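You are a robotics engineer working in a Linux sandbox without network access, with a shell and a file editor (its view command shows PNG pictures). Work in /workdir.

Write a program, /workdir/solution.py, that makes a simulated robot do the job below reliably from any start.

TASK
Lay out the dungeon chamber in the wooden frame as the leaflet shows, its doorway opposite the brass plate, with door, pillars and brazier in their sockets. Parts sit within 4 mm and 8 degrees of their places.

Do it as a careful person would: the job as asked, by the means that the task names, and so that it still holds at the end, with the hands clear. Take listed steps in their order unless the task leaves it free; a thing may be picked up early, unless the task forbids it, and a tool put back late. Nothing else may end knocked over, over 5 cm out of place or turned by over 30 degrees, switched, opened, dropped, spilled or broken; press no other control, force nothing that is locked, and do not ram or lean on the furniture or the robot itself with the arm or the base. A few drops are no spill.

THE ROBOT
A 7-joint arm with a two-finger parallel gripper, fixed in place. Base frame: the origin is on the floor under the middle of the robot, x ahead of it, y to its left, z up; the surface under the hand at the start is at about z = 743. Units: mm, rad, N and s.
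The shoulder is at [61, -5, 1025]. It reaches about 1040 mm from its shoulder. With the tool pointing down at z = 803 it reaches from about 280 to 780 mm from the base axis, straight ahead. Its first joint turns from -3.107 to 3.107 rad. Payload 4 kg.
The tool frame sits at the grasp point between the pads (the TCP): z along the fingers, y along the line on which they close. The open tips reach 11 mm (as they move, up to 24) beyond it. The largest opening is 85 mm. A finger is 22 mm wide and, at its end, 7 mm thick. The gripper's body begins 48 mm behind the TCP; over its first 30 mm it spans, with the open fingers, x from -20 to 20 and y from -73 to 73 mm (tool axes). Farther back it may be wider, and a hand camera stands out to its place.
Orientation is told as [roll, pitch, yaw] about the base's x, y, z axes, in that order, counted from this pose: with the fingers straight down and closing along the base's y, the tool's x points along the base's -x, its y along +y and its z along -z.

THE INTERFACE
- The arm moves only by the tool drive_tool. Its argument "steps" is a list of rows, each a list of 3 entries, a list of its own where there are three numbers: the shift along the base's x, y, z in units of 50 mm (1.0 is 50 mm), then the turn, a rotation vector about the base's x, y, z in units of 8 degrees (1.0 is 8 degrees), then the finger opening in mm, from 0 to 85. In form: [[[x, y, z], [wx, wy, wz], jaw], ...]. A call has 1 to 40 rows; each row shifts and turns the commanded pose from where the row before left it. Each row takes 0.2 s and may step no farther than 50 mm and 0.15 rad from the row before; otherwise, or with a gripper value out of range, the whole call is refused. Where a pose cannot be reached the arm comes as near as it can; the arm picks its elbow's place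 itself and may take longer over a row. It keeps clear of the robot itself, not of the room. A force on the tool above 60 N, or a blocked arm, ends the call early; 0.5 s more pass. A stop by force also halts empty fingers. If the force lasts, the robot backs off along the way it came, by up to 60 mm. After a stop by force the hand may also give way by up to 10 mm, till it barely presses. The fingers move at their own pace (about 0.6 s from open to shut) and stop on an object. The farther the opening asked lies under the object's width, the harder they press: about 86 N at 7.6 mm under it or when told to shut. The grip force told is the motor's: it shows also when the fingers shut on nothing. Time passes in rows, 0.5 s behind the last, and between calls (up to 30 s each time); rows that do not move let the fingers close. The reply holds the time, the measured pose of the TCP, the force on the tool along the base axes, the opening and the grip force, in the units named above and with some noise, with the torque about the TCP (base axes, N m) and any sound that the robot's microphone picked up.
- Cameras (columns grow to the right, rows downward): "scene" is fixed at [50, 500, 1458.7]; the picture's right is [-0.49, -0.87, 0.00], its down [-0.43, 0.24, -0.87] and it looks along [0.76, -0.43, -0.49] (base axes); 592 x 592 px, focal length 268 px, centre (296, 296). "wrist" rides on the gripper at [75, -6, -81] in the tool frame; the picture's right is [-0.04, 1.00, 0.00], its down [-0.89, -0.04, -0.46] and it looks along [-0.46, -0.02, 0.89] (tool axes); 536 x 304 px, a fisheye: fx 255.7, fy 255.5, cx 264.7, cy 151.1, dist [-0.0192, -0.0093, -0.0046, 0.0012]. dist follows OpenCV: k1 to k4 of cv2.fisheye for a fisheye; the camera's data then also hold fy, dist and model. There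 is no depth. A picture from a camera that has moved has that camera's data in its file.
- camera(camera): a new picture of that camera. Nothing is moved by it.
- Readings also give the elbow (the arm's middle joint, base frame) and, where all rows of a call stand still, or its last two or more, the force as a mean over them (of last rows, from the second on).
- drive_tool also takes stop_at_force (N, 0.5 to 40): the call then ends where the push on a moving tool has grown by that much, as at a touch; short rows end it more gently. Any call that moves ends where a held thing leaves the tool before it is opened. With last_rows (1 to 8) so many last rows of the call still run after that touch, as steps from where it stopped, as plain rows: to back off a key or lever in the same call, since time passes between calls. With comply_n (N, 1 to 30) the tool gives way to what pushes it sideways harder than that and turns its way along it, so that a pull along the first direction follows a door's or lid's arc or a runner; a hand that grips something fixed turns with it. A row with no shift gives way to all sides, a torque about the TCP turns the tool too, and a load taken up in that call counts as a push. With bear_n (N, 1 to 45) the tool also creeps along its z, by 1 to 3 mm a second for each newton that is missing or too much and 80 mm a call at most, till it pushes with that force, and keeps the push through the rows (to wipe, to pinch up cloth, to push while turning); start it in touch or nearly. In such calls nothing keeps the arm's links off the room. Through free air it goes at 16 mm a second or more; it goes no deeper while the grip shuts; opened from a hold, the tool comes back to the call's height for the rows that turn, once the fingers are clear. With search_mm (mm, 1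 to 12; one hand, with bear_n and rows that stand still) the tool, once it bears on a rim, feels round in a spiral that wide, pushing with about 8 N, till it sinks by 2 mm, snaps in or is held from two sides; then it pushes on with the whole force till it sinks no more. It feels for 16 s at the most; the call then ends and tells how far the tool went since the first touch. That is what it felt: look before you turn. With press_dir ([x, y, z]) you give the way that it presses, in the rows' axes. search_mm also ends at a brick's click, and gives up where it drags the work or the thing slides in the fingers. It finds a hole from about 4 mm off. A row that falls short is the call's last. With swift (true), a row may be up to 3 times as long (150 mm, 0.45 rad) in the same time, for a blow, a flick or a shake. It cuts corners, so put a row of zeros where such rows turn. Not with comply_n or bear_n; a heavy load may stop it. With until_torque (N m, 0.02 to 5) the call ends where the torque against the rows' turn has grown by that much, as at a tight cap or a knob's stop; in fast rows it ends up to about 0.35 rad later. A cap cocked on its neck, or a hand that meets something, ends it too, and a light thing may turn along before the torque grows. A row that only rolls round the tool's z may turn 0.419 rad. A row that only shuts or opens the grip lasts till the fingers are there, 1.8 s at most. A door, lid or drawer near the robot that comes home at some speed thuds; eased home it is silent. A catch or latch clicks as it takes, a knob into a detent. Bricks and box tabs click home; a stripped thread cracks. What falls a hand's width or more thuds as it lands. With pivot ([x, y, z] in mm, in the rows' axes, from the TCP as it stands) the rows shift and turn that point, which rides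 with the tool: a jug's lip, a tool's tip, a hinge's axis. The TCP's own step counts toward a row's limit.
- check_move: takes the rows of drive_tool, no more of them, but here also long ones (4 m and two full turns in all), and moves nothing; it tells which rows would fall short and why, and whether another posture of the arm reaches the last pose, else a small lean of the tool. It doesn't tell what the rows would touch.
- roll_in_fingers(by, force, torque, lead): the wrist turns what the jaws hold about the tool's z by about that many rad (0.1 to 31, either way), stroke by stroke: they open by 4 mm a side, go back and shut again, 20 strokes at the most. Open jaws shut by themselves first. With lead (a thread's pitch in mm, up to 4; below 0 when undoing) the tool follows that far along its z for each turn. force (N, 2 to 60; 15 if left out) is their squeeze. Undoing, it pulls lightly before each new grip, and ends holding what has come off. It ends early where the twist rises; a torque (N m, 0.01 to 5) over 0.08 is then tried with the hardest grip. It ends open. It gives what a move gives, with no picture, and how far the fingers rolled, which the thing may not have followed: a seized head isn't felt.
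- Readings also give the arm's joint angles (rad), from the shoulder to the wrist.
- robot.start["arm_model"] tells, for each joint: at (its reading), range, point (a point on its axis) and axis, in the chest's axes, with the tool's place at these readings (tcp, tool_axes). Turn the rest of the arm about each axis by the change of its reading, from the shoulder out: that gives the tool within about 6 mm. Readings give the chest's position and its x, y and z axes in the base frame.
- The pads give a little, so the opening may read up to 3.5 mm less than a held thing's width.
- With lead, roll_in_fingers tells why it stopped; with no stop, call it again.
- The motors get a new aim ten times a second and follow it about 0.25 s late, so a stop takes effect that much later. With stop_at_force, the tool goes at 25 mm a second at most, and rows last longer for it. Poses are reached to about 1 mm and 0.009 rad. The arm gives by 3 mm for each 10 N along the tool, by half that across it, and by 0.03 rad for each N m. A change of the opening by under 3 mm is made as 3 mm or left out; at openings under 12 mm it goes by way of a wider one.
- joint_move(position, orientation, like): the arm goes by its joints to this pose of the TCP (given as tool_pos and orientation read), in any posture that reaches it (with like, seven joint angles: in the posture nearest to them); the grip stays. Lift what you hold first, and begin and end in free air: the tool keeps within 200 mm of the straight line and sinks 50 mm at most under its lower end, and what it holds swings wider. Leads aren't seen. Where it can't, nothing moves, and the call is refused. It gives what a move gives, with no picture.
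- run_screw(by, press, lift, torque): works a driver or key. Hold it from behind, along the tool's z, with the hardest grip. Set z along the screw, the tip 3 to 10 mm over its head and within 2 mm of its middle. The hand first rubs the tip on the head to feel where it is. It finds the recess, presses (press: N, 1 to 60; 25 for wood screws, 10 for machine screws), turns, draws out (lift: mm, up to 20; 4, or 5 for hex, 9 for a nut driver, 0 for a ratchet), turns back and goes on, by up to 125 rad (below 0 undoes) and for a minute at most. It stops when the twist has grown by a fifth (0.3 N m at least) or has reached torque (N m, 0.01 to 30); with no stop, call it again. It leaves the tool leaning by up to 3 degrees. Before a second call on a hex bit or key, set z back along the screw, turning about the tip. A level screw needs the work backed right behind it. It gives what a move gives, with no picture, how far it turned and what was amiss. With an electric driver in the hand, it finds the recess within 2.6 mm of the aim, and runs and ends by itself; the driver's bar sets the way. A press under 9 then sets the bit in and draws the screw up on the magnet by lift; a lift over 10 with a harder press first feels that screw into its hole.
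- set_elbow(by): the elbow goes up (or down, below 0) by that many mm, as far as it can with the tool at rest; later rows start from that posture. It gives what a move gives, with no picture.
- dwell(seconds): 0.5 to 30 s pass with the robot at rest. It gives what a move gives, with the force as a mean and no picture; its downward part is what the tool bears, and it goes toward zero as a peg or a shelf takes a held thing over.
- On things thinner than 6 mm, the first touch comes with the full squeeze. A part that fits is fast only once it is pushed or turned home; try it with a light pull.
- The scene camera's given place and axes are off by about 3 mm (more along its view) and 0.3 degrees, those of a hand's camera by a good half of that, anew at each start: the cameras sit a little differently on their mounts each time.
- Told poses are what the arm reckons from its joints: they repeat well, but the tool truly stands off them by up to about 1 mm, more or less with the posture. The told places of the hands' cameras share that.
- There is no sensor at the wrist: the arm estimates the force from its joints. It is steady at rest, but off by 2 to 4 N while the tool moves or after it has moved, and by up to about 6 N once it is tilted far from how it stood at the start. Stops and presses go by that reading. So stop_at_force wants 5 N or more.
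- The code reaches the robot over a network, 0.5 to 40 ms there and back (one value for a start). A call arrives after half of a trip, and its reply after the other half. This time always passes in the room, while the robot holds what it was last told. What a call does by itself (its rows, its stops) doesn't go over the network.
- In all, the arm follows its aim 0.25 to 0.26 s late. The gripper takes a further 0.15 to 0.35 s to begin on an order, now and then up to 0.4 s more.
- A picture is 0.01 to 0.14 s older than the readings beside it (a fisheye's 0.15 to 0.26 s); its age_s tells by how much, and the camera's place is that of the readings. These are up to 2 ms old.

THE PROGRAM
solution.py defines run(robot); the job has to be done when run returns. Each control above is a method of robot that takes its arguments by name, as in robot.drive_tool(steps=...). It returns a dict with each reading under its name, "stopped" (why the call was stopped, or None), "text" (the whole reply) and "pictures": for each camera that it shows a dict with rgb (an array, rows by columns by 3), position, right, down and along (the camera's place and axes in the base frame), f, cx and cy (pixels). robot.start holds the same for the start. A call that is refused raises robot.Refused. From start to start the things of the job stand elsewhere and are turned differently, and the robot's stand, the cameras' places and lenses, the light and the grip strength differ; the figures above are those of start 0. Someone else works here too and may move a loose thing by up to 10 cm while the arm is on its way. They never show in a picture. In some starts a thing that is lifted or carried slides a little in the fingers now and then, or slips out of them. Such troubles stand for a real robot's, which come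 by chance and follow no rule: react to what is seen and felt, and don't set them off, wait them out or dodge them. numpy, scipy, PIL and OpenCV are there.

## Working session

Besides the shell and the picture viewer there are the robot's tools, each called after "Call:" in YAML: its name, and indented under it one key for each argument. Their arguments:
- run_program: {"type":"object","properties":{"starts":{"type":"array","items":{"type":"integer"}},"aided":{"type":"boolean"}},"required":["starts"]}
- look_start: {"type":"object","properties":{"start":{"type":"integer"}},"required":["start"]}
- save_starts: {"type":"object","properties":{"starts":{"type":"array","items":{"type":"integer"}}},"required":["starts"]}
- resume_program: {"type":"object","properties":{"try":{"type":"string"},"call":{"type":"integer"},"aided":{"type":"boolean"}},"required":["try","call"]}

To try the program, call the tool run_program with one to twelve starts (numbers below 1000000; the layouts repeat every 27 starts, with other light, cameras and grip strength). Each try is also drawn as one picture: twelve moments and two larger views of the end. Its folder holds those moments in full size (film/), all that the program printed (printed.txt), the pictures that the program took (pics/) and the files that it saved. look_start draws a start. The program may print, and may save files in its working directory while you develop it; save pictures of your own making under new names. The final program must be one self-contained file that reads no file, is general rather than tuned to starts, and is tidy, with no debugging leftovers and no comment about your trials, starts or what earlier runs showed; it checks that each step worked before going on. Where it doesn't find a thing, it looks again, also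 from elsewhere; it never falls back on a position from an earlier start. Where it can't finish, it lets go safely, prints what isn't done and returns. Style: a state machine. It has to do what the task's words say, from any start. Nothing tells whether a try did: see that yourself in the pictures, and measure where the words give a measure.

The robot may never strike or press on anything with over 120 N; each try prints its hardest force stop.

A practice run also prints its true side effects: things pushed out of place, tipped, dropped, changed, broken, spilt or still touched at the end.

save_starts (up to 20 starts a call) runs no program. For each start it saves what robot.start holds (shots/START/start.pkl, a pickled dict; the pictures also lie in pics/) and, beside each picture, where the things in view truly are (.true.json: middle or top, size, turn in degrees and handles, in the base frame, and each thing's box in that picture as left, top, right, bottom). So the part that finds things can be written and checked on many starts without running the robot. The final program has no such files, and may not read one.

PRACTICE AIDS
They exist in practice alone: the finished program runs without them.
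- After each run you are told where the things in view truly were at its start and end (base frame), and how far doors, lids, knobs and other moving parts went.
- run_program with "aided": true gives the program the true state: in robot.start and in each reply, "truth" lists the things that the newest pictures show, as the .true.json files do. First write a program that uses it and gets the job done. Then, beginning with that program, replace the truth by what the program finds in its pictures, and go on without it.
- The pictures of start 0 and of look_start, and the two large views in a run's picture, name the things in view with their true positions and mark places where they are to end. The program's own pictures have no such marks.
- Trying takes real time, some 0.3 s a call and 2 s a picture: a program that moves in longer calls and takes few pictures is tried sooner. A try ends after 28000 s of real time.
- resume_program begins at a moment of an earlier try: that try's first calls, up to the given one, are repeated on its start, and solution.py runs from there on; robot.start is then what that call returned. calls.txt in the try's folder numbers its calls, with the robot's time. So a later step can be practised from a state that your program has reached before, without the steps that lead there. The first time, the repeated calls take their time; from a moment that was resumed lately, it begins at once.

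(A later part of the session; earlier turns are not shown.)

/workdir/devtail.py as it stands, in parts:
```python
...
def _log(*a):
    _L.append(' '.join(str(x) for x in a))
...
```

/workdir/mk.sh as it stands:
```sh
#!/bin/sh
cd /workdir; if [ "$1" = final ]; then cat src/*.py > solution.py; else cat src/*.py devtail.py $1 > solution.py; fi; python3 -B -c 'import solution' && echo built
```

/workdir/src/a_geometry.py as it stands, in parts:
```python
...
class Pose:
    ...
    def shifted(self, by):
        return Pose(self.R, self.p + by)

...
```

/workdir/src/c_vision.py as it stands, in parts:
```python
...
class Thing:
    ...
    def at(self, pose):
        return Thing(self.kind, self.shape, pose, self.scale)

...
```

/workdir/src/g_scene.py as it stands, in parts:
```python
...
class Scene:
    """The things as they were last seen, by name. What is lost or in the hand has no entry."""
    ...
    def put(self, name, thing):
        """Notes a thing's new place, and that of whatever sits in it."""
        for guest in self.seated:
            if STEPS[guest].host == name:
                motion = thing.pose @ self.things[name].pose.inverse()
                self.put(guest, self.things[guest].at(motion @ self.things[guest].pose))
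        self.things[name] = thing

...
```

```bash
cd /workdir && cat src/g_scene.py
```

```text
# ---------------------------------------------------------------- the leaflet's steps

# seat: the part's place in its host's axes. Tiles go close to the rim, which leaves room for the next ones.
# way_in: how far beside its seat the part is lowered.
Step = namedtuple("Step", "kind host seat way_in")
STEPS = {
    "red banner tile": Step("red", "frame", (-75.8, 25.8, 0), (2.5, -2.5, 0)),
    "blue banner tile": Step("blue", "frame", (75.8, 25.8, 0), (-2.5, -2.5, 0)),
    "doorway tile": Step("doorway", "frame", (0, 50.8, 0), (0, -2.5, 0)),
    "dais tile": Step("dais", "frame", (0, 1.1, 0), (0, -2.5, 0)),
    "well tile": Step("well", "frame", (-50.8, -49.9, 0), (2.5, 0, 0)),
    "stair tile": Step("stair", "frame", (49.9, -49.9, 0), (0, 0, 0)),
    "door": Step("door", "doorway tile", (0, 14, SOCKET_FLOOR), (0, 0, 0)),
    "left pillar": Step("pillar", "red banner tile", (12.5, -12.5, SOCKET_FLOOR), (0, 0, 0)),
    "right pillar": Step("pillar", "blue banner tile", (-12.5, -12.5, SOCKET_FLOOR), (0, 0, 0)),
    "brazier": Step("brazier", "dais tile", (0, 0, DAIS_SOCKET_FLOOR), (0, 0, 0))}


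# ---------------------------------------------------------------- what is known of the table

TABLE_GUESS = 743.0
TABLE_AREA = np.array([330, -520]), np.array([900, 640])
EASY_REACH = np.array([440, -280]), np.array([700, 400])

# Levels of agreement.
GLIMPSED, SEEN, WELL_SEEN = 0.32, 0.45, 0.6

# How freely a thing may shift and turn in a fit.
SLIDES = [10, 10, 0.5, 0.003, 0.003, 0.3]
SITS = [1.5, 1.5, 0.2, 0.002, 0.002, 0.02]
ROCKS = [6, 6, 2, 0.15, 0.15, 0.02]
TUMBLES = [6, 6, 2, 0.15, 0.15, 0.2]
IN_FINGERS = [2, 0.3, 0.6, 0.01, 0.08, 0.008]
ROLLS_IN_FINGERS = [2, 0.3, 0.6, 0.01, 0.08, 0.06]
HANGS_IN_FINGERS = [4, 0.3, 4, 0.01, 0.08, 0.008]


def corner_shift(thing, pose):
    return norm(thing.at(pose).to_room(thing.shape.corners) - thing.to_room(thing.shape.corners)).max()


def likest(thing, pose):
    """Of the poses that look the same as the given one, that nearest to the thing's own."""
    return min(look_alikes(thing.kind, pose), key=lambda alike: corner_shift(thing, alike))


def apart(thing, pose):
    """How far (mm) the thing's corners would have to move for it to look as in that pose."""
    return corner_shift(thing, likest(thing, pose))


def swings(part, tool):
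    """How a part that is held off its middle may hang once it has swung down about the pads."""
    pads, axis = tool([0, 0, 14]), tool.R[:, 1]
    lever = part.middle - pads
    plumb = np.arctan2(np.cross(lever, -UP) @ axis, -lever[2])
    angles = np.arange(0.3, abs(plumb) + 0.2, 0.1) if abs(np.cross(lever, UP) @ axis) > 15 else []
    return [part.at(part.pose.turned(np.sign(plumb) * rad * axis, pads).shifted(-mm * UP))
            for rad in angles for mm in (0, 5, 10, 15)]


def refit_in_hand(part, view, tool):
    """The agreement and the fit of a held part, after trying each way in which it may have slid in the fingers."""
    hanging_score, hanging = best_fit(swings(part, tool), [view], [], HANGS_IN_FINGERS, tool)
    freedom = IN_FINGERS
    slides = [(lambda pose, mm: pose.shifted(-mm * UP), (3, 6, 9, 12, 16)),
              (lambda pose, rad: pose.turned(rad * tool.R[:, 1], tool.p), (0.1, -0.1, 0.2, -0.2))]
    if part.kind not in ("brazier", "pillar"):
        slides.append((lambda pose, mm: pose.shifted(mm * tool.R[:, 0]), (4, -4)))
    if part.kind in ("brazier", "well"):
        freedom = ROLLS_IN_FINGERS
        slides.append((lambda pose, rad: pose.turned(rad * pose.R[:, 2], tool.p), (0.12, -0.12, 0.3, -0.3, 0.6, -0.6)))
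    for _ in range(2):
        before = part
        for slide, amounts in slides:
            guesses = [part.at(slide(part.pose, amount)) for amount in (0,) + amounts]
            score, part = best_fit(guesses, [view], [], freedom, tool)
        if apart(before, part.pose) < 2:
            break
    return (hanging_score, hanging) if score < WELL_SEEN and hanging_score > max(SEEN, score + 0.1) else (score, part)


class Scene:
    """The things as they were last seen, by name. What is lost or in the hand has no entry."""

    def __init__(self, arm):
        self.arm = arm
        self.camera = arm.pose.inverse() @ View(arm.robot.start["pictures"]["wrist"]).told
        self.mount, self.cast = Pose(), None
        self.table, self.scale = TABLE_GUESS, 1.0
        self.things, self.seated = {}, []
        self.held = None

    def model(self, name):
        kind = STEPS[name].kind
        return Thing(kind, SHAPES[kind], Pose(), self.scale)

    def others(self, *names):
        return [thing for name, thing in self.things.items() if name not in names]

    def loose(self, but):
        return [name for name in STEPS if name in self.things and name not in self.seated + [but]]

    def load(self, pose):
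        """What the hand holds, as it would stand with the hand at this pose."""
        return [self.held.at(pose @ self.held.pose)] if self.held else []

    def shows_held(self):
        """Whether the camera sees enough of the held part to fit it. A door's edge or a pillar's end is too little."""
        end_on = abs(unit(self.camera.p) @ self.held.pose.R[:, 2]) > 0.9
        return not (self.held.kind == "door" or self.held.kind == "pillar" and end_on)

    def look(self):
        """Takes a picture, and sees in it how a held part sits in the fingers."""
        pose = self.arm.pose
        picture = self.arm.robot.camera(camera="wrist")["pictures"]["wrist"]
        view = View(picture, self.mount, hand(pose, self.arm.width)[:1])
        if self.cast is not None:
            view.cast = self.cast
        if self.held and self.shows_held():
            score, part = refit_in_hand(self.load(pose)[0], view, pose)
            if score >= SEEN:
                self.held = part.at(pose.inverse() @ part.pose)
        view.block(self.load(pose))
        return view

    def viewpoint(self, point, heading, distance):
        """The hand's pose from which the camera sees the point clear of the fingers."""
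        R = hand_axes(heading)
        return Pose(R, point - R @ self.camera([0, -0.12 * distance, distance]))

    def adopt_frame(self, frame, mount, close_views, other_views):
        """Takes the table's height, the kit's size, the camera's seat and its white balance from the frame."""
        self.things["frame"], self.mount, self.scale = frame, mount, frame.scale
        self.table = frame.pose.p[2] - FRAME_BOARD * frame.scale
        mat = frame.to_room(lattice((-60, -40), (60, 40), 20, 0))
        colours = [view.colours(view.project(mat))[in_sight(view, mat, [])] for view in close_views]
        grey = np.log(np.median(np.vstack(colours), 0) + 8)
        self.cast = grey - grey.mean()
        for view in close_views + other_views:
            view.seat(mount)
            view.cast = self.cast

    def seats(self, name):
        """The poses in which the part counts as in place."""
        step = STEPS[name]
        host = self.things[step.host]
        return look_alikes(step.kind, Pose(turn_z(host.pose.yaw), host.to_room(step.seat)))

    def lying_in_seat_of(self, name):
        there = self.things[name].at(self.seats(name)[0])
        return [other for other in self.loose(name) if clearance([there], [self.things[other]]) < 3]

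    def accept(self, name):
        """Counts the part as seated if it was last seen in its place; tells whether it was."""
        part, seat = self.things[name], self.seats(name)[0]
        level = part.at(Pose(turn_z(part.pose.yaw), seat.p))
        level.pose.p[:2] += (part.middle - level.middle)[:2]
        if part.pose.tilt * part.radius > 3.5 or abs(part.pose.p[2] - seat.p[2]) > 2.6 or apart(level, seat) > 2.8:
            return False
        self.things[name] = level
        self.seated.append(name)
        return True

    def put(self, name, thing):
        """Notes a thing's new place, and that of whatever sits in it."""
        for guest in self.seated:
            if STEPS[guest].host == name:
                motion = thing.pose @ self.things[name].pose.inverse()
                self.put(guest, self.things[guest].at(motion @ self.things[guest].pose))
        self.things[name] = thing

    def track(self, name, views, freedom, enough=GLIMPSED, shifts=(STILL,)):
        """Refits a thing near where it was, starting from each of the shifts; tells whether the pictures show it."""
        guesses = [self.things[name].at(self.things[name].pose @ Pose(p=shift)) for shift in shifts]
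        score, thing = best_fit(guesses, views, self.others(name), freedom)
        if score >= enough:
            self.put(name, thing)
        return score >= enough

    def track_seated(self, name, views, enough):
        """Refits a seated part, and unseats it if it was pushed away; tells whether the pictures show it."""
        part, others = self.things[name], self.others(name)
        score, seen = best_fit([part], views, others, ROCKS)
        if score < WELL_SEEN:
            turns = yaws(part.pose.yaw - 0.3, part.pose.yaw + 0.35, 13)
            middles = lattice(*square(part.middle, 50), 20, part.middle[2])
            guesses = likeliest(Search(views, [], 1.5).candidates(part, middles, turns, 2), 3)
            score, seen = best_fit([part] + guesses, views, others, ROCKS)
        if score >= enough:
            self.seated.remove(name)
            self.put(name, seen)
            self.accept(name)
        return score >= enough

    def track_frame(self, views, reach, enough):
        """Refits the frame together with all that sits in it, if need be searching so far round it."""
        frame, loose = self.things["frame"], self.others("frame", *self.seated)
        members = [self.things[name] for name in ["frame"] + self.seated]
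        shape = Assembly([(m.shape, Pose(frame.pose.R.T @ m.pose.R, frame.to_own(m.pose.p))) for m in members])
        level = Pose(turn_z(frame.pose.yaw), np.r_[frame.pose.p[:2], self.table + FRAME_BOARD * self.scale])
        expected = Thing("chamber", shape, level, self.scale)
        score, chamber = best_fit([expected], views, loose, SLIDES)
        if score < WELL_SEEN:
            middles = lattice(*square(expected.middle, reach), 30, expected.middle[2])
            turns = yaws(level.yaw - 0.8, level.yaw + 0.8, 40)
            guesses = likeliest(Search(views, loose, 1.5).candidates(expected, middles, turns, 3), 4)
            score, chamber = best_fit([chamber] + guesses, views, loose, SLIDES)
        if score >= enough:
            self.put("frame", frame.at(chamber.pose))
        return score >= enough

    def track_neighbours(self, name, views, point):
        """Looks for the other loose parts round a point: they may have been pushed or knocked over."""
        for other in self.loose(name):
            middle = self.things[other].middle
            if norm(middle - point) < 160 and views_of(middle, views, 1) and not self.track(other, views, SLIDES):
                self.find(other, views, square(middle, 125), SEEN, fallen=True)

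    def find(self, name, views, area, enough, fallen=False):
        """Searches an area for a loose part, first where it was last seen; tells whether it was found."""
        last = [self.things.pop(name)] if name in self.things else []
        others, freedom = self.others(), TUMBLES if fallen else SLIDES
        their_edges = {view: [EdgeMatch(view, thing, self.others(key), 3) for key, thing in self.things.items()]
                       for view in views if fallen}
        best = best_fit(last, views, others, freedom, None, their_edges)
        to_beat = best[0] + (0.02 if len(views) > 1 else 0.15)
        for guesses in self._guesses(self.model(name), views, area, fallen):
            for guess in guesses:
                score, part = best_fit([guess], views, others, freedom, None, their_edges)
                if score > to_beat and self._rests(part, 3):
                    best, to_beat = (score, part), score
            if best[0] >= WELL_SEEN:
                break
        if best[0] >= enough:
            self.things[name] = best[1].at(likest(last[0], best[1].pose)) if last else best[1]
        return best[0] >= enough

    def tell_tiles_apart(self, views):
        """The slabs are all alike, so one tile can pass for another: shares out their places as suits them best."""
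        names = [name for name, step in STEPS.items() if step.host == "frame" and name not in self.seated]
        places = [self.things.pop(name) for name in names if name in self.things]
        scores, fits = np.zeros((len(names), len(places))), {}
        for (i, name), (j, place) in itertools.product(enumerate(names), enumerate(places)):
            guesses = [self.model(name).at(place.pose @ Pose(R)) for R in yaws(0, 2 * np.pi, 4)]
            scores[i, j], fits[i, j] = best_fit(guesses, views, self.others() + places[:j] + places[j + 1:], SLIDES)
        for i, j in zip(*linear_sum_assignment(scores, maximize=True)):
            self.things[names[i]] = fits[i, j]

    def _rests(self, part, doubt):
        """Whether the part rests on something without being sunk in it."""
        return abs(min(lowest([part]) - self.table, clearance([part], self.others()))) < doubt

    def _guesses(self, part, views, area, fallen):
        """Batches of likely poses: on the table, lying in the frame, and propped up on something."""
        def scan(search, rests, floors, area):
            for rest in rests:
                middle = part.at(Pose(rest.R, rest.p * part.scale)).middle[2]
                symmetry = 1 if rest.tilt else SYMMETRY[part.kind]
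                turns = yaws(0, 2 * np.pi / symmetry, 48 // symmetry, rest.R)
                middles = [m for z in floors for m in sorted(lattice(*area, 25, z + middle), key=search.busy)[-130:]]
                guesses = likeliest(search.candidates(part, middles, turns, 2.5), 30)
                for guess in itertools.islice((guess for guess in guesses if self._rests(guess, 6)), 6):
                    yield guess
                    if part.kind == "pillar" and rest.tilt > 1:  # its two ends look much alike
                        yield guess.at(guess.pose.turned(np.pi * guess.pose.R[:, 0], guess.middle))
                    elif rest.tilt > 2:  # and so do those of a tile's underside
                        yield guess.at(guess.pose @ Pose(turn_z(np.pi)))

        rests = resting_poses(part.kind)
        yield scan(Search(views, self.others()), rests if fallen else rests[:1], [self.table], area)
        if fallen:
            search = Search(views, self.others("frame", *self.seated), 1.5)
            frame = self.things["frame"]
            corners = frame.to_room(frame.shape.corners)[:, :2]
            area = np.maximum(area[0], corners.min(0) - 20), np.minimum(area[1], corners.max(0) + 20)
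            yield scan(search, rests, frame.pose.p[2] + np.array([0, PAVING, 25]), area)
            tips = [turn(0.3 * turn_z(k * np.pi / 2) @ X) for k in range(4)]
            propped = [Pose(tip @ rest.R, rest.p) for rest in rests[:2] for tip in tips]
            yield scan(search, propped, frame.pose.p[2] + np.array([4, 16, 28]), area)
```

```bash
cd /workdir && cat devtail.py mkres.py tr.sh ts.sh extra.py endchk.py
```

```text
# ======== DEV ONLY
import pickle, time as _time, traceback
np.set_printoptions(precision=1, suppress=True, linewidth=220)
_L = []
def _log(*a):
    _L.append(' '.join(str(x) for x in a))
class _Rec:
    def __init__(s, r):
        s.r = r; s.start = r.start; s.Refused = r.Refused; s.calls = []; s.truth = r.start.get('truth'); s.clock = 0
    def __getattr__(s, n):
        def call(**k):
            x = getattr(s.r, n)(**k); s.calls.append((n, k, x)); s.clock = x.get('clock', s.clock)
            if n == 'camera': s.truth = x.get('truth')
            if x.get('stopped') and 'as much as was asked' not in str(x['stopped']) or 'out of reach' in x.get('text', ''): _log('   !! stop', len(s.calls), x['stopped'], 'OUT OF REACH' * ('out of reach' in x['text']))
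            return x
        return call
_KIND = {'terrain': 'frame', 'arched': 'door', 'stone': 'pillar'}
def _kind(t): w = t['name'].split()[0]; return _KIND.get(w, w)
def _err(rec, th):
    T = [t for t in rec.truth or [] if _kind(t) == th.kind]
    if not T: return ''
    sh = th.shape; mid = th.to_room([0, 0, (sh.high[2] + (-FRAME_BOARD if th.kind == 'frame' else 0)) / 2])
    t = min(T, key=lambda t: norm(mid - t['centre'])); n = SYMMETRY.get(th.kind, 1)
    return 'err %s yaw %.1f tilt %.0f/%s' % (mid - t['centre'], np.degrees(wrap((th.pose.yaw - np.radians(t['yaw'])) * n) / n), np.degrees(th.pose.tilt), t['tilt'])
_agreement = agreement; _q = []
def agreement(*a, **k):
    q = _agreement(*a, **k); _q.append(q or 0); return q
def _wrap(cls, name, after):
    f = getattr(cls, name)
    @functools.wraps(f)
    def g(self, *a, **k):
        ctx = after(self, *a, **k); next(ctx); r = f(self, *a, **k)
        try: ctx.send(r)
        except StopIteration: pass
        return r
    setattr(cls, name, g)
def _track(s, name, *a, **k):
    b = s.things.get(name); _q.clear(); r = yield; t = s.things.get(name)
    d = '' if b is None or t is None else 'd %s %s' % (s.arm.pose.R.T @ (t.pose.p - b.pose.p), np.degrees(s.arm.pose.R.T @ turn_vector(t.pose.R @ b.pose.R.T)))
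    _log('     see', name, r, 'q%.2f' % max(_q + [0]), d, _err(s.arm.robot, t) if t else '')
def _follow(s, poses, *a, **k):
    r = yield
    if 'stop_at_force' in k or not r: _log('     move', k.get('stop_at_force', ''), r, 'stopped' * s.stopped, 'off', s.pose.p - poses[-1].p, 'F', s.force)
def _jaw(s, o):
    yield
    if abs(s.width - o) > .7: _log('     jaw %.1f -> %.1f' % (o, s.width), s.robot.calls[-1][2]['grip_force'])
_wrap(Scene, 'track', _track); _wrap(Scene, 'find', _track); _wrap(Scene, 'track_seated', _track); _wrap(Arm, 'follow', _follow); _wrap(Arm, 'set_jaw', _jaw)
def _state(name):
    def f(s):
        _log('%s [%s] call %d t %.0f cpu %.0f' % (name.upper(), s.name, len(s.robot.calls), s.robot.clock, _time.process_time())); s.count[name] += 1
        yield
        if name == 'plan' and s.grasp and s.name in s.scene.things:
            _log('     cost %.1f width %.1f' % (s.grasp.cost, s.grasp.width), 'hold', s.grasp.hold.p, 'stopover', s.stopover and s.stopover.p, 'q', s.arm.posture(s.part.pose @ s.grasp.hold), 'tilt %.0f' % np.degrees(s.part.pose.tilt))
        if name == 'find_parts':
            T = s.robot.start.get('truth'); L = s.scene.things.get('leaflet'); _log('     scale %.3f' % s.scene.scale, T and '%.3f' % (T[0]['size'][0] / 232.8 / s.scene.scale), 'mount', s.scene.mount.p, 1000 * turn_vector(s.scene.mount.R), 'leaflet', L and L.middle, L and '%.0f' % np.degrees(L.pose.yaw))
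        if name in ('lower', 'press', 'close_up') and s.scene.held: _log('     offset', s.offset(), 'F', s.arm.force, 'misses', *s.misses[-1:])
        if name == 'press' and s.misses and s.height() > 5: s.count['miss'] += 1
    return f
_names = [n for n, f in vars(Job).items() if callable(f)]
for _n in _names[_names.index('straighten'):]: _wrap(Job, _n, _state(_n))
def run(robot):
    for c in ('scene', 'wrist'):
        if c not in robot.start['pictures']: robot.start['pictures'].update(robot.camera(camera=c)['pictures'])
    rec = _Rec(robot); job = Job(rec); job.count = Counter()
    try: job.run()
    except Exception: _log(traceback.format_exc()); print(traceback.format_exc()[-600:])
    finally:
        print({k: v for k, v in job.count.items() if k in ('approach', 'search', 'search_table', 'search_frame', 'lost', 'put_aside', 'miss', 'blocked', 'make_room', 'pull_frame', 'look_closer') or k in ('survey', 'inspect', 'straighten') and v > 1}, 'cpu %.0f' % _time.process_time()); open('trace.txt', 'w').write('\n'.join(_L) + '\n')
        if not getattr(type(robot), 'replay', False): pickle.dump((rec.start, rec.calls), open('rec.pkl', 'wb')); pickle.dump(_snaps, open('snaps.pkl', 'wb'))
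    return job
_snaps = []
def _tf(s, *a, **k):
    g = _track(s, 'frame'); next(g); r = yield
    try: g.send(r)
    except StopIteration: pass
_wrap(Scene, 'track_frame', _tf)
def _look(s):
    b = s.held; _q.clear(); v = yield
    if b: _log('     held q%.2f/%.2f' % ((_q + [0])[0], max(_q + [0])), 'd', s.held.pose(b.pose.inverse().p), np.degrees(turn_vector(s.held.pose.R @ b.pose.R.T)), _err(s.arm.robot, s.load(s.arm.pose)[0]))
    _snaps.append(dict(call=len(s.arm.robot.calls), pose=(s.arm.pose.R, s.arm.pose.p), width=s.arm.width, mount=(s.mount.R, s.mount.p), cast=s.cast, table=s.table, scale=s.scale, seated=list(s.seated),
                       things={n: (t.kind, t.pose.R.copy(), t.pose.p.copy(), t.scale) for n, t in s.things.items()}))
_wrap(Scene, 'look', _look)
"""python3 mkres.py RUN PART 'INJECT-dict'  -> builds solution.py that resumes before PART; prints the call number.
INJECT: {part name: [(where, (dx,dy,dz), rotvec), ...]}; where = 'here'|'seat'|(x,y); each entry is used up by one direct carry"""
import sys,os,pickle,re,base64
run,part=sys.argv[1:3]; inject=sys.argv[3] if len(sys.argv)>3 else '{}'
code='''
_INJECT = %s
_carry = Job.carry
@functools.wraps(_carry)
def _carry2(s):
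    if _INJECT.get(s.name) and not s.stopover:
        where, d, rot = _INJECT[s.name].pop(0)
        pose = s.arm.pose if where == 'here' else s.above(0) if where == 'seat' else Pose(s.arm.pose.R, [*where, s.arm.pose.p[2]])
        pose = s.raised(pose.turned(rot, pose.p)); s.travel(pose.shifted(s.frame.pose.R @ d))
        if d[2] < 0: s.arm.move(s.arm.pose.shifted(d[2] * UP), stop_at_force=TOUCH)
        j = s.arm.jaw; s.arm.set_jaw(j + 22); s.arm.set_jaw(j); _log('INJECTED DROP')
        if not s.holds(): return s.lost
    return _carry(s)
Job.carry = _carry2
''' % inject
if run!='-':
    start,C=pickle.load(open(f'runs/{run}/rec.pkl','rb')); S=pickle.load(open(f'runs/{run}/snaps.pkl','rb'))
    call=[int(re.search(r'call (\d+)',l).group(1)) for l in open(f'runs/{run}/trace.txt') if l.startswith(f'PLAN [{part}]')][int(os.environ.get('NTH',0))]
    s=[s for s in S if s['call']>call][0]; assert C[call-1][0]=='camera'
    st={k:v for k,v in start.items() if k not in('pictures','truth','text')}
    code+='''
import base64
_S, _ST = pickle.loads(base64.b64decode(%r))
_ainit = Arm.__init__
def _ainit2(s, robot):
    real = robot.start; robot.start = _ST; _ainit(s, robot); robot.start = real
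    s._note(robot.dwell(seconds=0.5)); s.aim = s.pose; s.jaw = min(85, s.width)
Arm.__init__ = _ainit2
def survey(s):
    c = s.scene; c.mount = Pose(*_S['mount']); c.cast, c.table, c.scale, c.seated = _S['cast'], _S['table'], _S['scale'], _S['seated']
    c.things = {n: Thing(k, SHAPES[k], Pose(R, p), sc) for n, (k, R, p, sc) in _S['things'].items()}
    return s.next_step
Job.survey = survey
''' % base64.b64encode(pickle.dumps((s,st)))
    print('resume',run,'at call',call)
open('extra.py','w').write(code); os.system('./mk.sh extra.py')
#!/bin/sh
# tr.sh RUN [from-pattern] : compact trace
awk -v p="${2:-.}" '$0~p{f=1} f' runs/$1/trace.txt | grep -v -E "move|jaw|held q0.00" | awk '/^[A-Z]/{printf "\n%s",$0; next}{printf " |%s",$0}' | sed -E 's/  */ /g; s/ d \[[^]]*\] \[[^]]*\]//g; s/ t [0-9]+ cpu/ cpu/; s/ misses$//' | cut -c1-${3:-200}
#!/bin/sh
./tr.sh $1 "${2:-.}" 400 | grep -E "^(SEARCH|PLAN|PRESS|INSPECT|PUT|LOST|GIVE|Trace)" | sed -E 's/hold \[[^]]*\]//; s/ q \[[^]]*\]//; s/ F \[.*//; s/see [a-z ]*//; s/stopover None//; s/ banner//; s/ tile//' | cut -c1-120

_INJECT = {}
_carry = Job.carry
@functools.wraps(_carry)
def _carry2(s):
    if _INJECT.get(s.name) and not s.stopover:
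        where, d, rot = _INJECT[s.name].pop(0)
        pose = s.arm.pose if where == 'here' else s.above(0) if where == 'seat' else Pose(s.arm.pose.R, [*where, s.arm.pose.p[2]])
        pose = s.raised(pose.turned(rot, pose.p)); s.travel(pose.shifted(s.frame.pose.R @ d))
        if d[2] < 0: s.arm.move(s.arm.pose.shifted(d[2] * UP), stop_at_force=TOUCH)
        j = s.arm.jaw; s.arm.set_jaw(j + 22); s.arm.set_jaw(j); _log('INJECTED DROP')
        if not s.holds(): return s.lost
    return _carry(s)
Job.carry = _carry2

import base64
_S, _ST = pickle.loads(base64.b64decode(b'gASVoxAAAAAAAAB9lCiMBGNhbGyUS1GMBHBvc2WUjBZudW1weS5fY29yZS5tdWx0aWFycmF5lIwMX3JlY29uc3RydWN0lJOUjAVudW1weZSMB25kYXJyYXmUk5RLAIWUQwFilIeUUpQoSwFLA0sDhpRoBowFZHR5cGWUk5SMAmY4lImIh5RSlChLA4wBPJROTk5K/////0r/////SwB0lGKJQ0gCeUruLQ/Av5JLZexCv++/ldrrDyU7Vr92ZzpyKr/vvzLWS8LlDsA/PF21o4lYdT+GqQaw23p0v0JLuq8/YmA/Ckhml+H/77+UdJRiaAVoCEsAhZRoCoeUUpQoSwFLA4WUaBKJQxhmZmZmZm6DQM3MzMzMlHBAZmZmZmaGi0CUdJRihpSMBXdpZHRolEdAVVMzMzMzM4wFbW91bnSUaAVoCEsAhZRoCoeUUpQoSwFLA0sDhpRoEolDSFdVQBnc/+8/gNrbGjYbWr8hfvpQrQ93vxLaBgO6B1o/KoS7ofz/7z8FdmK3PC5Lv/Wnd64NEXc/69+c/xTjSj94CxoK3v/vP5R0lGJoBWgISwCFlGgKh5RSlChLAUsDhZRoEolDGKCyd9mGFeI/VcSXYHOh5b/BAohV88AEQJR0lGKGlIwEY2FzdJRoBWgISwCFlGgKh5RSlChLAUsDhZRoD4wCZjSUiYiHlFKUKEsDaBNOTk5K/////0r/////SwB0lGKJQwwANks8ACDzOwBjoryUdJRijAV0YWJsZZRoA4wGc2NhbGFylJOUaA+MAmY4lImIh5RSlChLA2gTTk5OSv////9K/////0sAdJRiQwgDDCpdJjKHQJSGlFKUjAVzY2FsZZRoOmg9QwgnVCtnNN7wP5SGlFKUjAZzZWF0ZWSUXZQojA9yZWQgYmFubmVyIHRpbGWUjBBibHVlIGJhbm5lciB0aWxllGWMBnRoaW5nc5R9lCiMBWZyYW1llChoTGgFaAhLAIWUaAqHlFKUKEsBSwNLA4aUaBKJQ0gfUi9XrRXRvxkn+ba31u4/zpRDtuiFR7/plyQXuNbuv9tFsEOuFdG/u7/SoK0GLr8LulOE8QY7v3wldplkqkQ/AUSUZ///7z+UdJRiaAVoCEsAhZRoCoeUUpQoSwFLA4WUaBKJQxj2t4K3pNWGQNUYRzbyTApAR1/7a+yTh0CUdJRiaEV0lIwHbGVhZmxldJQoaFpoBWgISwCFlGgKh5RSlChLAUsDSwOGlGgSiUNIjzhQBTwanT9+xFDfsPzvP1shrqq+ugg/QyXI3bD8779ku5W6OxqdP8kiVX62thc/Xsw1r0xaFz9mdmpmQBEKv8/FNP3//+8/lHSUYmgFaAhLAIWUaAqHlFKUKEsBSwOFlGgSiUMYxPhOnwQNj0CqLp7Uf3lMQP+cm+QwModAlHSUYkc/8MzMzMzMzXSUjARkb29ylChoaGgFaAhLAIWUaAqHlFKUKEsBSwNLA4aUaBKJQ0g6HoMmxuLFP/+6BzZdh++/gjCETlqCLL9jcPo/XYfvPxl9hE3G4sU/dzoFOPe/Eb9B+49T1zwbP2fT5P9nkiq/sNgR8v//7z+UdJRiaAVoCEsAhZRoCoeUUpQoSwFLA4WUaBKJQxgFxDnZa9SIQB6iQcvPC3FAZAIE6J4yh0CUdJRiaEV0lIwHYnJhemllcpQoaHZoBWgISwCFlGgKh5RSlChLAUsDSwOGlGgSiUNIDgmPxiYkzz/ll0C42wnvv0kb1pJ7ERC/mRRKudsJ7z897PPFJiTPP1FyDhs6cek+N/mke5tiyj697q9p9lsQvxyy8/7//+8/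lHSUYmgFaAhLAIWUaAqHlFKUKEsBSwOFlGgSiUMYTNd0kkSfhUA/Nt9DJPdrQKWd7yrzM4dAlHSUYmhFdJSMC2xlZnQgcGlsbGFylCiMBnBpbGxhcpRoBWgISwCFlGgKh5RSlChLAUsDSwOGlGgSiUNIgYOdx/HK4j+HzyKlgubpvxaiC5KlkDm/AVTh04Lm6T/iVivC8criP57frcWA8CM/lqdgL/DGGz/g0ucmCIw6v4+K8ND//+8/lHSUYmgFaAhLAIWUaAqHlFKUKEsBSwOFlGgSiUMYNbVSb1mohED4wFTFQb52wNuaCNp6NIdAlHSUYmhFdJSMDHJpZ2h0IHBpbGxhcpQoaIVoBWgISwCFlGgKh5RSlChLAUsDSwOGlGgSiUNIlhnt+LGu0j/emzGSMpvuv1dsnQAtlgS/vTifkjKb7j9+RNj4sa7SP6ONHxJBTuA+3IZM7Y3i0D4O7f48Q+EEv7fkkf///+8/lHSUYmgFaAhLAIWUaAqHlFKUKEsBSwOFlGgSiUMYuV4Kr3GyfEDVsGWg3yh2wO9ShS81NIdAlHSUYmhFdJSMDGRvb3J3YXkgdGlsZZQojAdkb29yd2F5lGgFaAhLAIWUaAqHlFKUKEsBSwNLA4aUaBKJQ0hz8DybO87Zv8L/IzGNSO0/CCnyWj6FID92IYUgjUjtv3xk2Vg7ztm/wyIBF87tNr/6vJa42qYxv8OmfODhzTC/H4bg2v//7z+UdJRiaAVoCEsAhZRoCoeUUpQoSwFLA4WUaBKJQxjOYM5KG6iDQNNsPrIlfW5AKpqhu940h0CUdJRiaEV0lIwJZGFpcyB0aWxllCiMBGRhaXOUaAVoCEsAhZRoCoeUUpQoSwFLA0sDhpRoEolDSEOmflzQC+2/H+jv+FLb2r/RWp32zQ0/P2PcL69T29o/LRohUtAL7b8aWGC9ym02P7YxIW2CxjI/hUPVg+exQD+Nlkmk///vP5R0lGJoBWgISwCFlGgKh5RSlChLAUsDhZRoEolDGEepxARmAINArVVzM3Vld0BbohfCxTCHQJR0lGJoRXSUjAl3ZWxsIHRpbGWUKIwEd2VsbJRoBWgISwCFlGgKh5RSlChLAUsDSwOGlGgSiUNI23RCnRHJ77/OIENi3Ze9v6dqpvc9KVy/vm33NN6XvT8XgTq3FMnvv4Sw6ScxpBI/PXnB2GMbXL+iVXC27cggvy4mmOX8/+8/lHSUYmgFaAhLAIWUaAqHlFKUKEsBSwOFlGgSiUMY0VT8SLyIiECN9frdOqBpQNQdrIBXModAlHSUYmhFdJSMCnN0YWlyIHRpbGWUKIwFc3RhaXKUaAVoCEsAhZRoCoeUUpQoSwFLA0sDhpRoEolDSIxX+4T5h+O/2KrBXydZ6T/euFqBqUH6vsrt3dImWem/r75FCvmH47+qlj5UQlNLPxp1jpH4JEU/8ql+Su9TQT/yIipF///vP5R0lGJoBWgISwCFlGgKh5RSlChLAUsDhZRoEolDGMGv8PKEtYVA7UZYDImdbMDUQPJGlzaHQJR0lGJoRXSUaEgojANyZWSUaAVoCEsAhZRoCoeUUpQoSwFLA0sDhpRoEolDSGUsnJiWW9C/LTD9dOfv7j9fYIFm9543vxr9z9/k7+6/1WgDpZdb0L94bka0Q0tZvwNjzYST9lm/8JDrc40vCL+MV1dd/f/vP5R0lGJoBWgISwCFlGgKh5RSlChLAUsDhZRoEolDGCsM6+exSohACwWsfSoOUkBfQpTJT5SHQJR0lGJoRXSUaEkojARibHVllGgFaAhLAIWUaAqHlFKUKEsBSwNLA4aUaBKJQ0gVxk/2aiTRv/yQFa6s1O4/AAAAAAAAAAD8kBWurNTuvxXGT/ZqJNG/AAAAAAAAAAAAAAAAAAAAAAAAAAAAAAAAAAAAAAAA8D+UdJRiaAVoCEsAhZRoCoeUUpQoSwFLA4WUaBKJQxi6kL1twveGQLCNNX81LFTAOTotD8yTh0CUdJRiaEV0lHV1fZQojAdzdG9wcGVklE6MBWNsb2NrlEcAAAAAAAAAAIwIdG9vbF9wb3OUXZQoR0B5CAAAAAAAR0BsSZmZmZmaR0CRCZmZmZmaZYwLb3JpZW50YXRpb26UXZQoRwAAAAAAAAAARwAAAAAAAAAARwAAAAAAAAAAZYwFZm9yY2WUXZQoRwAAAAAAAAAARwAAAAAAAAAARwAAAAAAAAAAZYwGbW9tZW50lF2UKEcAAAAAAAAAAEcAAAAAAAAAAEcAAAAAAAAAAGWMBXdpZHRolEdAVVMzMzMzM4wKZ3JpcF9mb3JjZZRHAAAAAAAAAACMDGpvaW50IGFuZ2xlc5RdlChHP887ZFocrAhHP9DlYEGJN0xHv90vGp++dslHP/cCDEm6XjVH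P73ztkWhysFHP/d0vGp++dtHQAOJN0vGp/BljAVlbGJvd5RdlChHQGSjMzMzMzNHQDQZmZmZmZpHQJZfmZmZmZpljA5jaGVzdCBwb3NpdGlvbpRdlChHgAAAAAAAAABHAAAAAAAAAABHQJADmZmZmZpljApjaGVzdCBheGVzlF2UKF2UKEc/8AAAAAAAAEc/Ojbi6xxDLUcAAAAAAAAAAGVdlChHvzo24uscQy1HP/AAAAAAAABHAAAAAAAAAABlXZQoRwAAAAAAAAAARwAAAAAAAAAARz/wAAAAAAAAZWWMCWFybV9tb2RlbJR9lCiMAmF0lF2UKEc/z0bcXWOIZkc/0ODJ2dNFjUe/3TLfUF0Ppkc/9wNmUW2w3kc/vcHnlnyup0c/93UQTVUdaUdAA4lWwNb1RWWMBXJhbmdllF2UKF2UKEfACG9EkSmIkEdACG9EkSmIkGVdlChHwAGXxvvSc9ZHQAGXxvvSc9ZlXZQoR8AIb0SRKYiQR0AIb0SRKYiQZV2UKEc/od+5OJtSAEdABD7vXsgMdGVdlChHwAhvRJEpiJBHQAhvRJEpiJBlXZQoR8AAVhkRSP2gR0AAVhkRSP2gZV2UKEfACG9EkSmIkEdACG9EkSmIkGVljAVwb2ludJRdlChdlChHQE4AAAAAAABHAAAAAAAAAABHwGAMzMzMzM1lXZQoR0BOpmZmZmZmR8AUzMzMzMzNRwAAAAAAAAAAZV2UKEdAXQAAAAAAAEc//mZmZmZmZkdAaWMzMzMzM2VdlChHQGSmZmZmZmZHQDQAAAAAAABHQHluZmZmZmZlXZQoR0Bz/mZmZmZmR0BjyZmZmZmaR0B4HmZmZmZmZV2UKEdAeQZmZmZmZkdAbEZmZmZmZkdAd25mZmZmZmVdlChHQHkGZmZmZmZHQGxJmZmZmZpHQGnszMzMzM1lZYwEYXhpc5RdlChdlChHAAAAAAAAAABHAAAAAAAAAABHP/AAAAAAAABlXZQoR7/O9pRGc4HYRz/vDLKV6eGxRwAAAAAAAAAAZV2UKEe/0C+De0ojOke/sCDEm6XjVEe/7uSOinHeamVdlChHv+QoJAt4A0dHP+iVGCqZML5HP71jiGWUr09lXZQoR7/oXWOIZZSvR7/keg+QlruZRz+6ufVZs9B9ZV2UKEe/5Ja7mMfigkc/6H752yLQ5Ue/QGJN0vGp/GVdlChHv0BiTdLxqfxHPzOpKjBVMmFHP/AAAAAAAABlZYwGc2xpZGVzlF2UKImJiYmJiYlljAN0Y3CUXZQoR0B5CAAAAAAAR0BsSZmZmZmaR0BQWZmZmZmaZYwJdG9vbF9heGVzlF2UKF2UKEe/8AAAAAAAAEc/Q6kqMFUyYUe/QGJN0vGp/GVdlChHP0OpKjBVMmFHP/AAAAAAAABHvzOpKjBVMmFlXZQoRz9AYk3S8an8R78zqSowVTJhR7/wAAAAAAAAZWV1dYaULg=='))
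_ainit = Arm.__init__
def _ainit2(s, robot):
    real = robot.start; robot.start = _ST; _ainit(s, robot); robot.start = real
    s._note(robot.dwell(seconds=0.5)); s.aim = s.pose; s.jaw = min(85, s.width)
Arm.__init__ = _ainit2
def survey(s):
    c = s.scene; c.mount = Pose(*_S['mount']); c.cast, c.table, c.scale, c.seated = _S['cast'], _S['table'], _S['scale'], _S['seated']
    c.things = {n: Thing(k, SHAPES[k], Pose(R, p), sc) for n, (k, R, p, sc) in _S['things'].items()}
    return s.next_step
Job.survey = survey
from dev import *
np.set_printoptions(precision=1,suppress=True,linewidth=200)
NOM={'red':[(-75,25)],'blue':[(75,25)],'doorway':[(0,50)],'dais':[(0,0)],'well':[(-50,-50)],'stair':[(50,-50)],'door':[(0,64)],'pillar':[(-62.5,12.5),(62.5,12.5)],'brazier':[(0,0)]}
A={k:[] for k in NOM}
for r in runs(*map(int,sys.argv[1:])):
    if 'laid out' not in open(f'runs/{r}/printed.txt').read(): continue
    st,C=pickle.load(open(f'runs/{r}/rec.pkl','rb')); T=[c for c in C if c[0]=='camera'][-1][2]['truth']
    F=[t for t in T if kind_of(t)=='frame'][0]; s=F['size'][0]/232.8; R=turn_z(np.radians(F['yaw']))
    for t in T:
        k=kind_of(t)
        if k in NOM:
            p=(np.array(t['centre'])-F['centre'])@R; d=min((p[:2]-s*np.array(n) for n in NOM[k]),key=norm); n=SYMMETRY[k]
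            A[k].append([*d,norm(d),(t['foot_top_z'][0]-F['foot_top_z'][0])/s,np.degrees(wrap(np.radians(t['yaw']-F['yaw'])*n)/n),t['tilt']])
for k,a in A.items(): a=np.array(a); print(k.ljust(8),len(a),'mean',a.mean(0),'min',a.min(0),'max',a.max(0))
```

```bash
cd /workdir && python3 mkres.py 047_start49 'doorway tile' && cat >> extra.py <<'EOF'

_FORCE = ['dais tile', 'door', 'left pillar', 'brazier', 'red banner tile']
_ts = Scene.track_seated
def _ts2(s, name, views, enough):
    full = len(s.seated) == 10
    r = _ts(s, name, views, enough)
    if full and _FORCE and name == _FORCE[0] and name in s.seated:
        _FORCE.pop(0); s.seated.remove(name); s.put(name, s.things[name].at(s.things[name].pose.shifted(np.array([2.5, 2, 0])))); _log('FORCED DOUBT', name)
    return r
Scene.track_seated = _ts2
EOF
./mk.sh extra.py
```

```text
built
resume 047_start49 at call 78
built
```

Call:
resume_program:
  try: "047_start49"
  call: 78
  aided: true

```text
start 49: the program ran to its end; ended at 854 s after 308 calls; force stops 0; side effects: none; picture: runs/056_start49/film.png
truly, at the start (base frame, mm): terrain frame middle [665.0, -6.0, 752.0], turned -105.0 degrees; red banner tile middle [506.0, -170.0, 766.0], turned 117.0 degrees; blue banner tile middle [580.0, -299.0, 766.0], turned -107.0 degrees; doorway tile middle [629.0, 246.0, 766.0], turned -114.0 degrees; dais tile middle [608.0, 376.0, 756.0], turned -25.0 degrees; well tile middle [784.0, 206.0, 766.0], turned 174.0 degrees; stair tile middle [695.0, -228.0, 766.0], turned -128.0 degrees; arched door middle [795.0, 275.0, 773.0], turned -99.0 degrees; stone pillar middle [662.0, -363.0, 772.0], turned -126.0 degrees; stone pillar middle [459.0, -355.0, 772.0], turned -108.0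 degrees; brazier middle [692.0, 226.0, 766.0], turned -105.0 degrees
truly, at the end (base frame, mm): terrain frame middle [696.0, 5.0, 752.0], turned -105.0 degrees; red banner tile middle [743.0, 75.0, 779.0], turned -105.0 degrees; blue banner tile middle [701.0, -79.0, 779.0], turned -105.0 degrees; doorway tile middle [748.0, -9.0, 779.0], turned -105.0 degrees; dais tile middle [696.0, 6.0, 769.0], turned 75.0 degrees; well tile middle [658.0, 71.0, 779.0], turned -105.0 degrees; stair tile middle [632.0, -31.0, 779.0], turned -106.0 degrees; arched door middle [762.0, -13.0, 790.0], turned -105.0 degrees; stone pillar middle [727.0, 66.0, 789.0], turned -15.0 degrees; stone pillar middle [692.0, -63.0, 789.0], turned -15.0 degrees; brazier middle [696.0, 6.0, 801.0], turned -105.0 degrees; leaflet middle [990.0, 57.0, 877.0], turned -89.0 degrees
The chamber is laid out.
{'pull_frame': 1, 'inspect': 7, 'look_closer': 6, 'search': 3, 'approach': 11, 'search_table': 1} cpu 216
```

```bash
cd /workdir && ./tr.sh 056_start49 . 330 | grep -v -E "^(AIM|LOWER|CARRY|LET_GO|TAKE|APPROACH|NEXT|CLOSE_UP|PRESS)" | sed -E 's/hold \[[^]]*\]//; s/ q \[[^]]*\]//' | cut -c1-260
```

```text
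STRAIGHTEN [None] call 1 cpu 1
PLAN [doorway tile] call 1 cpu 1
PULL_FRAME [doorway tile] call 1 cpu 1 | see frame True q0.74 err [-0.2 -1.1 0.2] yaw -0.6 tilt 0/0
INSPECT [doorway tile] call 11 cpu 1 | see frame True q0.51 err [-1.4 -5.5 1. ] yaw -0.4 tilt 0/0 | see frame True q0.69 err [-0.3 -1.5 1. ] yaw -0.3 tilt 0/0 | see red banner tile True q0.73 err [-0.2 -1.8 1. ] yaw 0.3 tilt 1/0 | see blue banner tile True q0.
LOOK_CLOSER [red banner tile] call 18 cpu 8
CHECK [red banner tile] call 19 cpu 8 | see frame True q0.67 err [-0.8 -0.8 0.6] yaw -0.4 tilt 0/0 | see red banner tile True q0.70 err [-0.4 -0.9 0. ] yaw 0.3 tilt 1/0
SEARCH [red banner tile] call 20 cpu 8 | see red banner tile True q0.49 err [-0. -1.1 -0.4] yaw 0.3 tilt 1/0 | see blue banner tile True q0.72 err [-0.6 0. 1.3] yaw 0.2 tilt 1/0 | see well tile True q0.62 err [ 0.3 -0.8 -0.1] yaw -0.9 tilt 0/0
PLAN [red banner tile] call 26 cpu 66 | cost 0.0 width 10.3  stopover None tilt 1
CHECK [red banner tile] call 44 cpu 67 | see frame True q0.67 err [-0.5 0. 0.7] yaw -0.2 tilt 0/0 | see red banner tile True q0.66 err [-0.3 -0.4 0.1] yaw -0.2 tilt 0/0
PLAN [blue banner tile] call 45 cpu 67 | cost 0.0 width 10.3  stopover None tilt 1
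CHECK [blue banner tile] call 64 cpu 69 | see frame True q0.74 err [-0.3 -1.3 0.8] yaw -0.2 tilt 0/0 | see blue banner tile True q0.70 err [-0.5 -0.9 0.1] yaw -0.3 tilt 0/0
PLAN [doorway tile] call 65 cpu 69 | cost 0.0 width 10.3  stopover None tilt 0
CHECK [doorway tile] call 84 cpu 73 | see frame True q0.69 err [ 0. -1.2 0.8] yaw -0.2 tilt 0/0 | see doorway tile True q0.67 err [ 0.6 -1.2 -0.6] yaw -0.5 tilt 0/0
PLAN [dais tile] call 85 cpu 73 | cost 0.0 width 31.4  stopover None tilt 0
CHECK [dais tile] call 104 cpu 75 | see frame True q0.69 err [-0.3 -0.9 0.7] yaw -0.2 tilt 0/0 | see dais tile True q0.74 err [-0.2 -1.7 -0.9] yaw -0.3 tilt 0/0
PLAN [well tile] call 105 cpu 75 | cost 6.5 width 35.8  stopover None tilt 0
CHECK [well tile] call 124 cpu 77 | see frame True q0.61 err [-0.3 -0.6 0.8] yaw -0.3 tilt 0/0 | see well tile True q0.84 err [-0.1 -1.5 -0.5] yaw -0.3 tilt 1/0
PLAN [stair tile] call 125 cpu 77 | cost 0.0 width 33.7  stopover None tilt 0
CHECK [stair tile] call 142 cpu 81 | see frame True q0.65 err [-0. -1. 0.5] yaw -0.2 tilt 0/0 | see stair tile True q0.86 err [-0.4 -1.6 -0.5] yaw 0.3 tilt 1/0
PLAN [door] call 143 cpu 81 | cost 11.4 width 10.2  stopover [560. 280. 742.3] tilt 0
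CHECK [door] call 158 cpu 82 | see door True q0.69 err [ 0.3 -0.9 -0.1] yaw 0.2 tilt 0/0
PLAN [door] call 159 cpu 82 | cost 0.0 width 10.2  stopover None tilt 0
CHECK [door] call 176 cpu 83 | see frame True q0.63 err [-0.1 -0.8 0.8] yaw -0.3 tilt 0/0 | see door True q0.77 err [-0.1 -0.6 0.5] yaw -0.2 tilt 1/0
PLAN [left pillar] call 177 cpu 84 | cost 0.0 width 18.7  stopover None tilt 0
CHECK [left pillar] call 194 cpu 85 | see frame True q0.59 err [-0.2 -0.8 0.9] yaw -0.3 tilt 0/0 | see left pillar True q0.72 err [-0.4 -0.9 0.2] yaw -0.1 tilt 0/0
PLAN [right pillar] call 195 cpu 87 | cost 0.0 width 18.7  stopover None tilt 0
CHECK [right pillar] call 212 cpu 88 | see frame True q0.70 err [-0. -0.7 0.6] yaw -0.3 tilt 0/0 | see right pillar True q0.74 err [-0. -0.5 0.3] yaw -0.4 tilt 1/0
PLAN [brazier] call 213 cpu 89 | cost 0.0 width 24.1  stopover None tilt 0
CHECK [brazier] call 231 cpu 91 | see frame True q0.66 err [-0.4 -0.4 1.2] yaw -0.3 tilt 0/0 | see brazier True q0.72 err [-0. -0.8 0.2] yaw -0.4 tilt 0/0
INSPECT [None] call 232 cpu 91 | see frame True q0.66 err [-0.2 -0.7 1. ] yaw -0.4 tilt 0/0 | see frame True q0.74 err [-0.5 -1.1 0.6] yaw -0.3 tilt 0/0 | see red banner tile True q0.73 err [-0.3 -1.1 -0.5] yaw -0.2 tilt 0/0 | see blue banner tile True q0.69 e
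FORCED DOUBT dais tile | see well tile True q0.79 err [ 0.3 -1.4 -0.4] yaw -0.4 tilt 0/0 | see stair tile True q0.74 err [-0.7 -1.3 -0. ] yaw 0.5 tilt 0/0 | see door True q0.76 err [-0.5 -0.7 -0.2] yaw -0.1 tilt 0/0 | see left pillar True q0.70 err [-0.6 -1.6 
LOOK_CLOSER [dais tile] call 239 cpu 95
CHECK [dais tile] call 240 cpu 95 | see frame True q0.72 err [-0.5 -0.8 0.9] yaw -0.4 tilt 0/0 | see dais tile True q0.80 err [-0.2 -1.1 -1.3] yaw -0.3 tilt 1/0
PLAN [brazier] call 241 cpu 95 | cost 0.0 width 24.1  stopover None tilt 0
INSPECT [None] call 241 cpu 95 | see frame True q0.70 err [-0.5 -0.8 1. ] yaw -0.2 tilt 0/0 | see frame True q0.76 err [-0.7 -0.8 0.4] yaw -0.3 tilt 0/0 | see red banner tile True q0.74 err [-0.6 -1.1 -0.6] yaw -0.3 tilt 0/0 | see blue banner tile True q0.72 e
FORCED DOUBT door | see left pillar True q0.71 err [-0.6 -1.4 -0.7] yaw -0.2 tilt 0/0 | see right pillar True q0.73 err [-0.3 -0.3 -0.4] yaw -0.1 tilt 0/0 | see brazier True q0.62 err [-0.2 -0.7 -0.3] yaw 2.5 tilt 0/0
LOOK_CLOSER [door] call 247 cpu 98
CHECK [door] call 248 cpu 98 | see frame True q0.70 err [-0.5 -0.4 0.9] yaw -0.4 tilt 0/0 | see door True q0.50 err [2.6 1.6 0.9] yaw -0.2 tilt 5/0
SEARCH [door] call 249 cpu 99 | see door False q0.40 
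SEARCH_TABLE [door] call 255 cpu 128 | see door True q0.38 err [-0.1 -0.7 0.6] yaw -0.2 tilt 1/0
SEARCH [door] call 270 cpu 171 | see door True q0.36 err [-0.2 -0.4 1. ] yaw -0.4 tilt 0/0
PLAN [door] call 276 cpu 201 | cost 0.0 width 24.1  stopover None tilt 0
INSPECT [None] call 276 cpu 201 | see frame True q0.69 err [-0.4 -0.9 1.2] yaw -0.2 tilt 0/0 | see frame True q0.75 err [-0.4 -1. 0.7] yaw -0.2 tilt 0/0 | see red banner tile True q0.75 err [-0.5 -1.3 -0.3] yaw -0.2 tilt 0/0 | see blue banner tile True q0.74 e
FORCED DOUBT left pillar | see right pillar True q0.77 err [-0.2 -0.4 -0.2] yaw -0.2 tilt 0/0 | see brazier True q0.61 err [ 0. -0.9 -0.1] yaw 2.4 tilt 0/0
LOOK_CLOSER [left pillar] call 282 cpu 204
CHECK [left pillar] call 283 cpu 204 | see frame True q0.69 err [-0.5 -0.8 1.1] yaw -0.3 tilt 0/0 | see left pillar True q0.56 err [ 0.1 -0.2 -0.9] yaw -0.1 tilt 3/0
INSPECT [None] call 284 cpu 205 | see frame True q0.68 err [-0.3 -1.2 1. ] yaw -0.3 tilt 0/0 | see frame True q0.77 err [-0.4 -1. 0.4] yaw -0.2 tilt 0/0 | see red banner tile True q0.74 err [-0.2 -1.1 -0.6] yaw -0.3 tilt 0/0 | see blue banner tile True q0.71 e
FORCED DOUBT brazier
LOOK_CLOSER [brazier] call 290 cpu 208
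CHECK [brazier] call 291 cpu 208 | see frame True q0.73 err [-0.6 -0.9 0.8] yaw -0.4 tilt 0/0 | see brazier True q0.52 err [ 1.8 -0.8 -0. ] yaw 1.9 tilt 4/0
INSPECT [None] call 292 cpu 209 | see frame True q0.64 err [-0.3 -1.1 1.3] yaw -0.3 tilt 0/0 | see frame True q0.78 err [-0.5 -1.2 0.3] yaw -0.2 tilt 0/0 | see red banner tile True q0.69 err [-0.2 -1.5 -0.9] yaw -0.2 tilt 0/0
FORCED DOUBT red banner tile | see blue banner tile True q0.66 err [-0.1 -0.5 -0.1] yaw -0.4 tilt 0/0 | see doorway tile True q0.71 err [-0.4 -0.6 -0.7] yaw -0.4 tilt 0/0 | see dais tile True q0.62 err [ 0.2 -1.3 -0.6] yaw -0.5 tilt 0/0 | see well tile True q0
LOOK_CLOSER [red banner tile] call 298 cpu 212
CHECK [red banner tile] call 299 cpu 212 | see frame True q0.67 err [-0.7 -0.6 1.2] yaw -0.3 tilt 0/0 | see red banner tile True q0.73 err [-0.3 -0.9 0.3] yaw -0.3 tilt 0/0
PLAN [left pillar] call 300 cpu 212 | cost 0.0 width 24.1  stopover None tilt 0
INSPECT [None] call 300 cpu 212 | see frame True q0.66 err [-0.8 -1.1 1. ] yaw -0.2 tilt 0/0 | see frame True q0.74 err [-0.7 -1. 0.3] yaw -0.2 tilt 0/0 | see red banner tile True q0.73 err [-0.5 -1.3 -0.9] yaw -0.3 tilt 0/0 | see blue banner tile True q0.69 e
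FINISH [None] call 306 cpu 216
```

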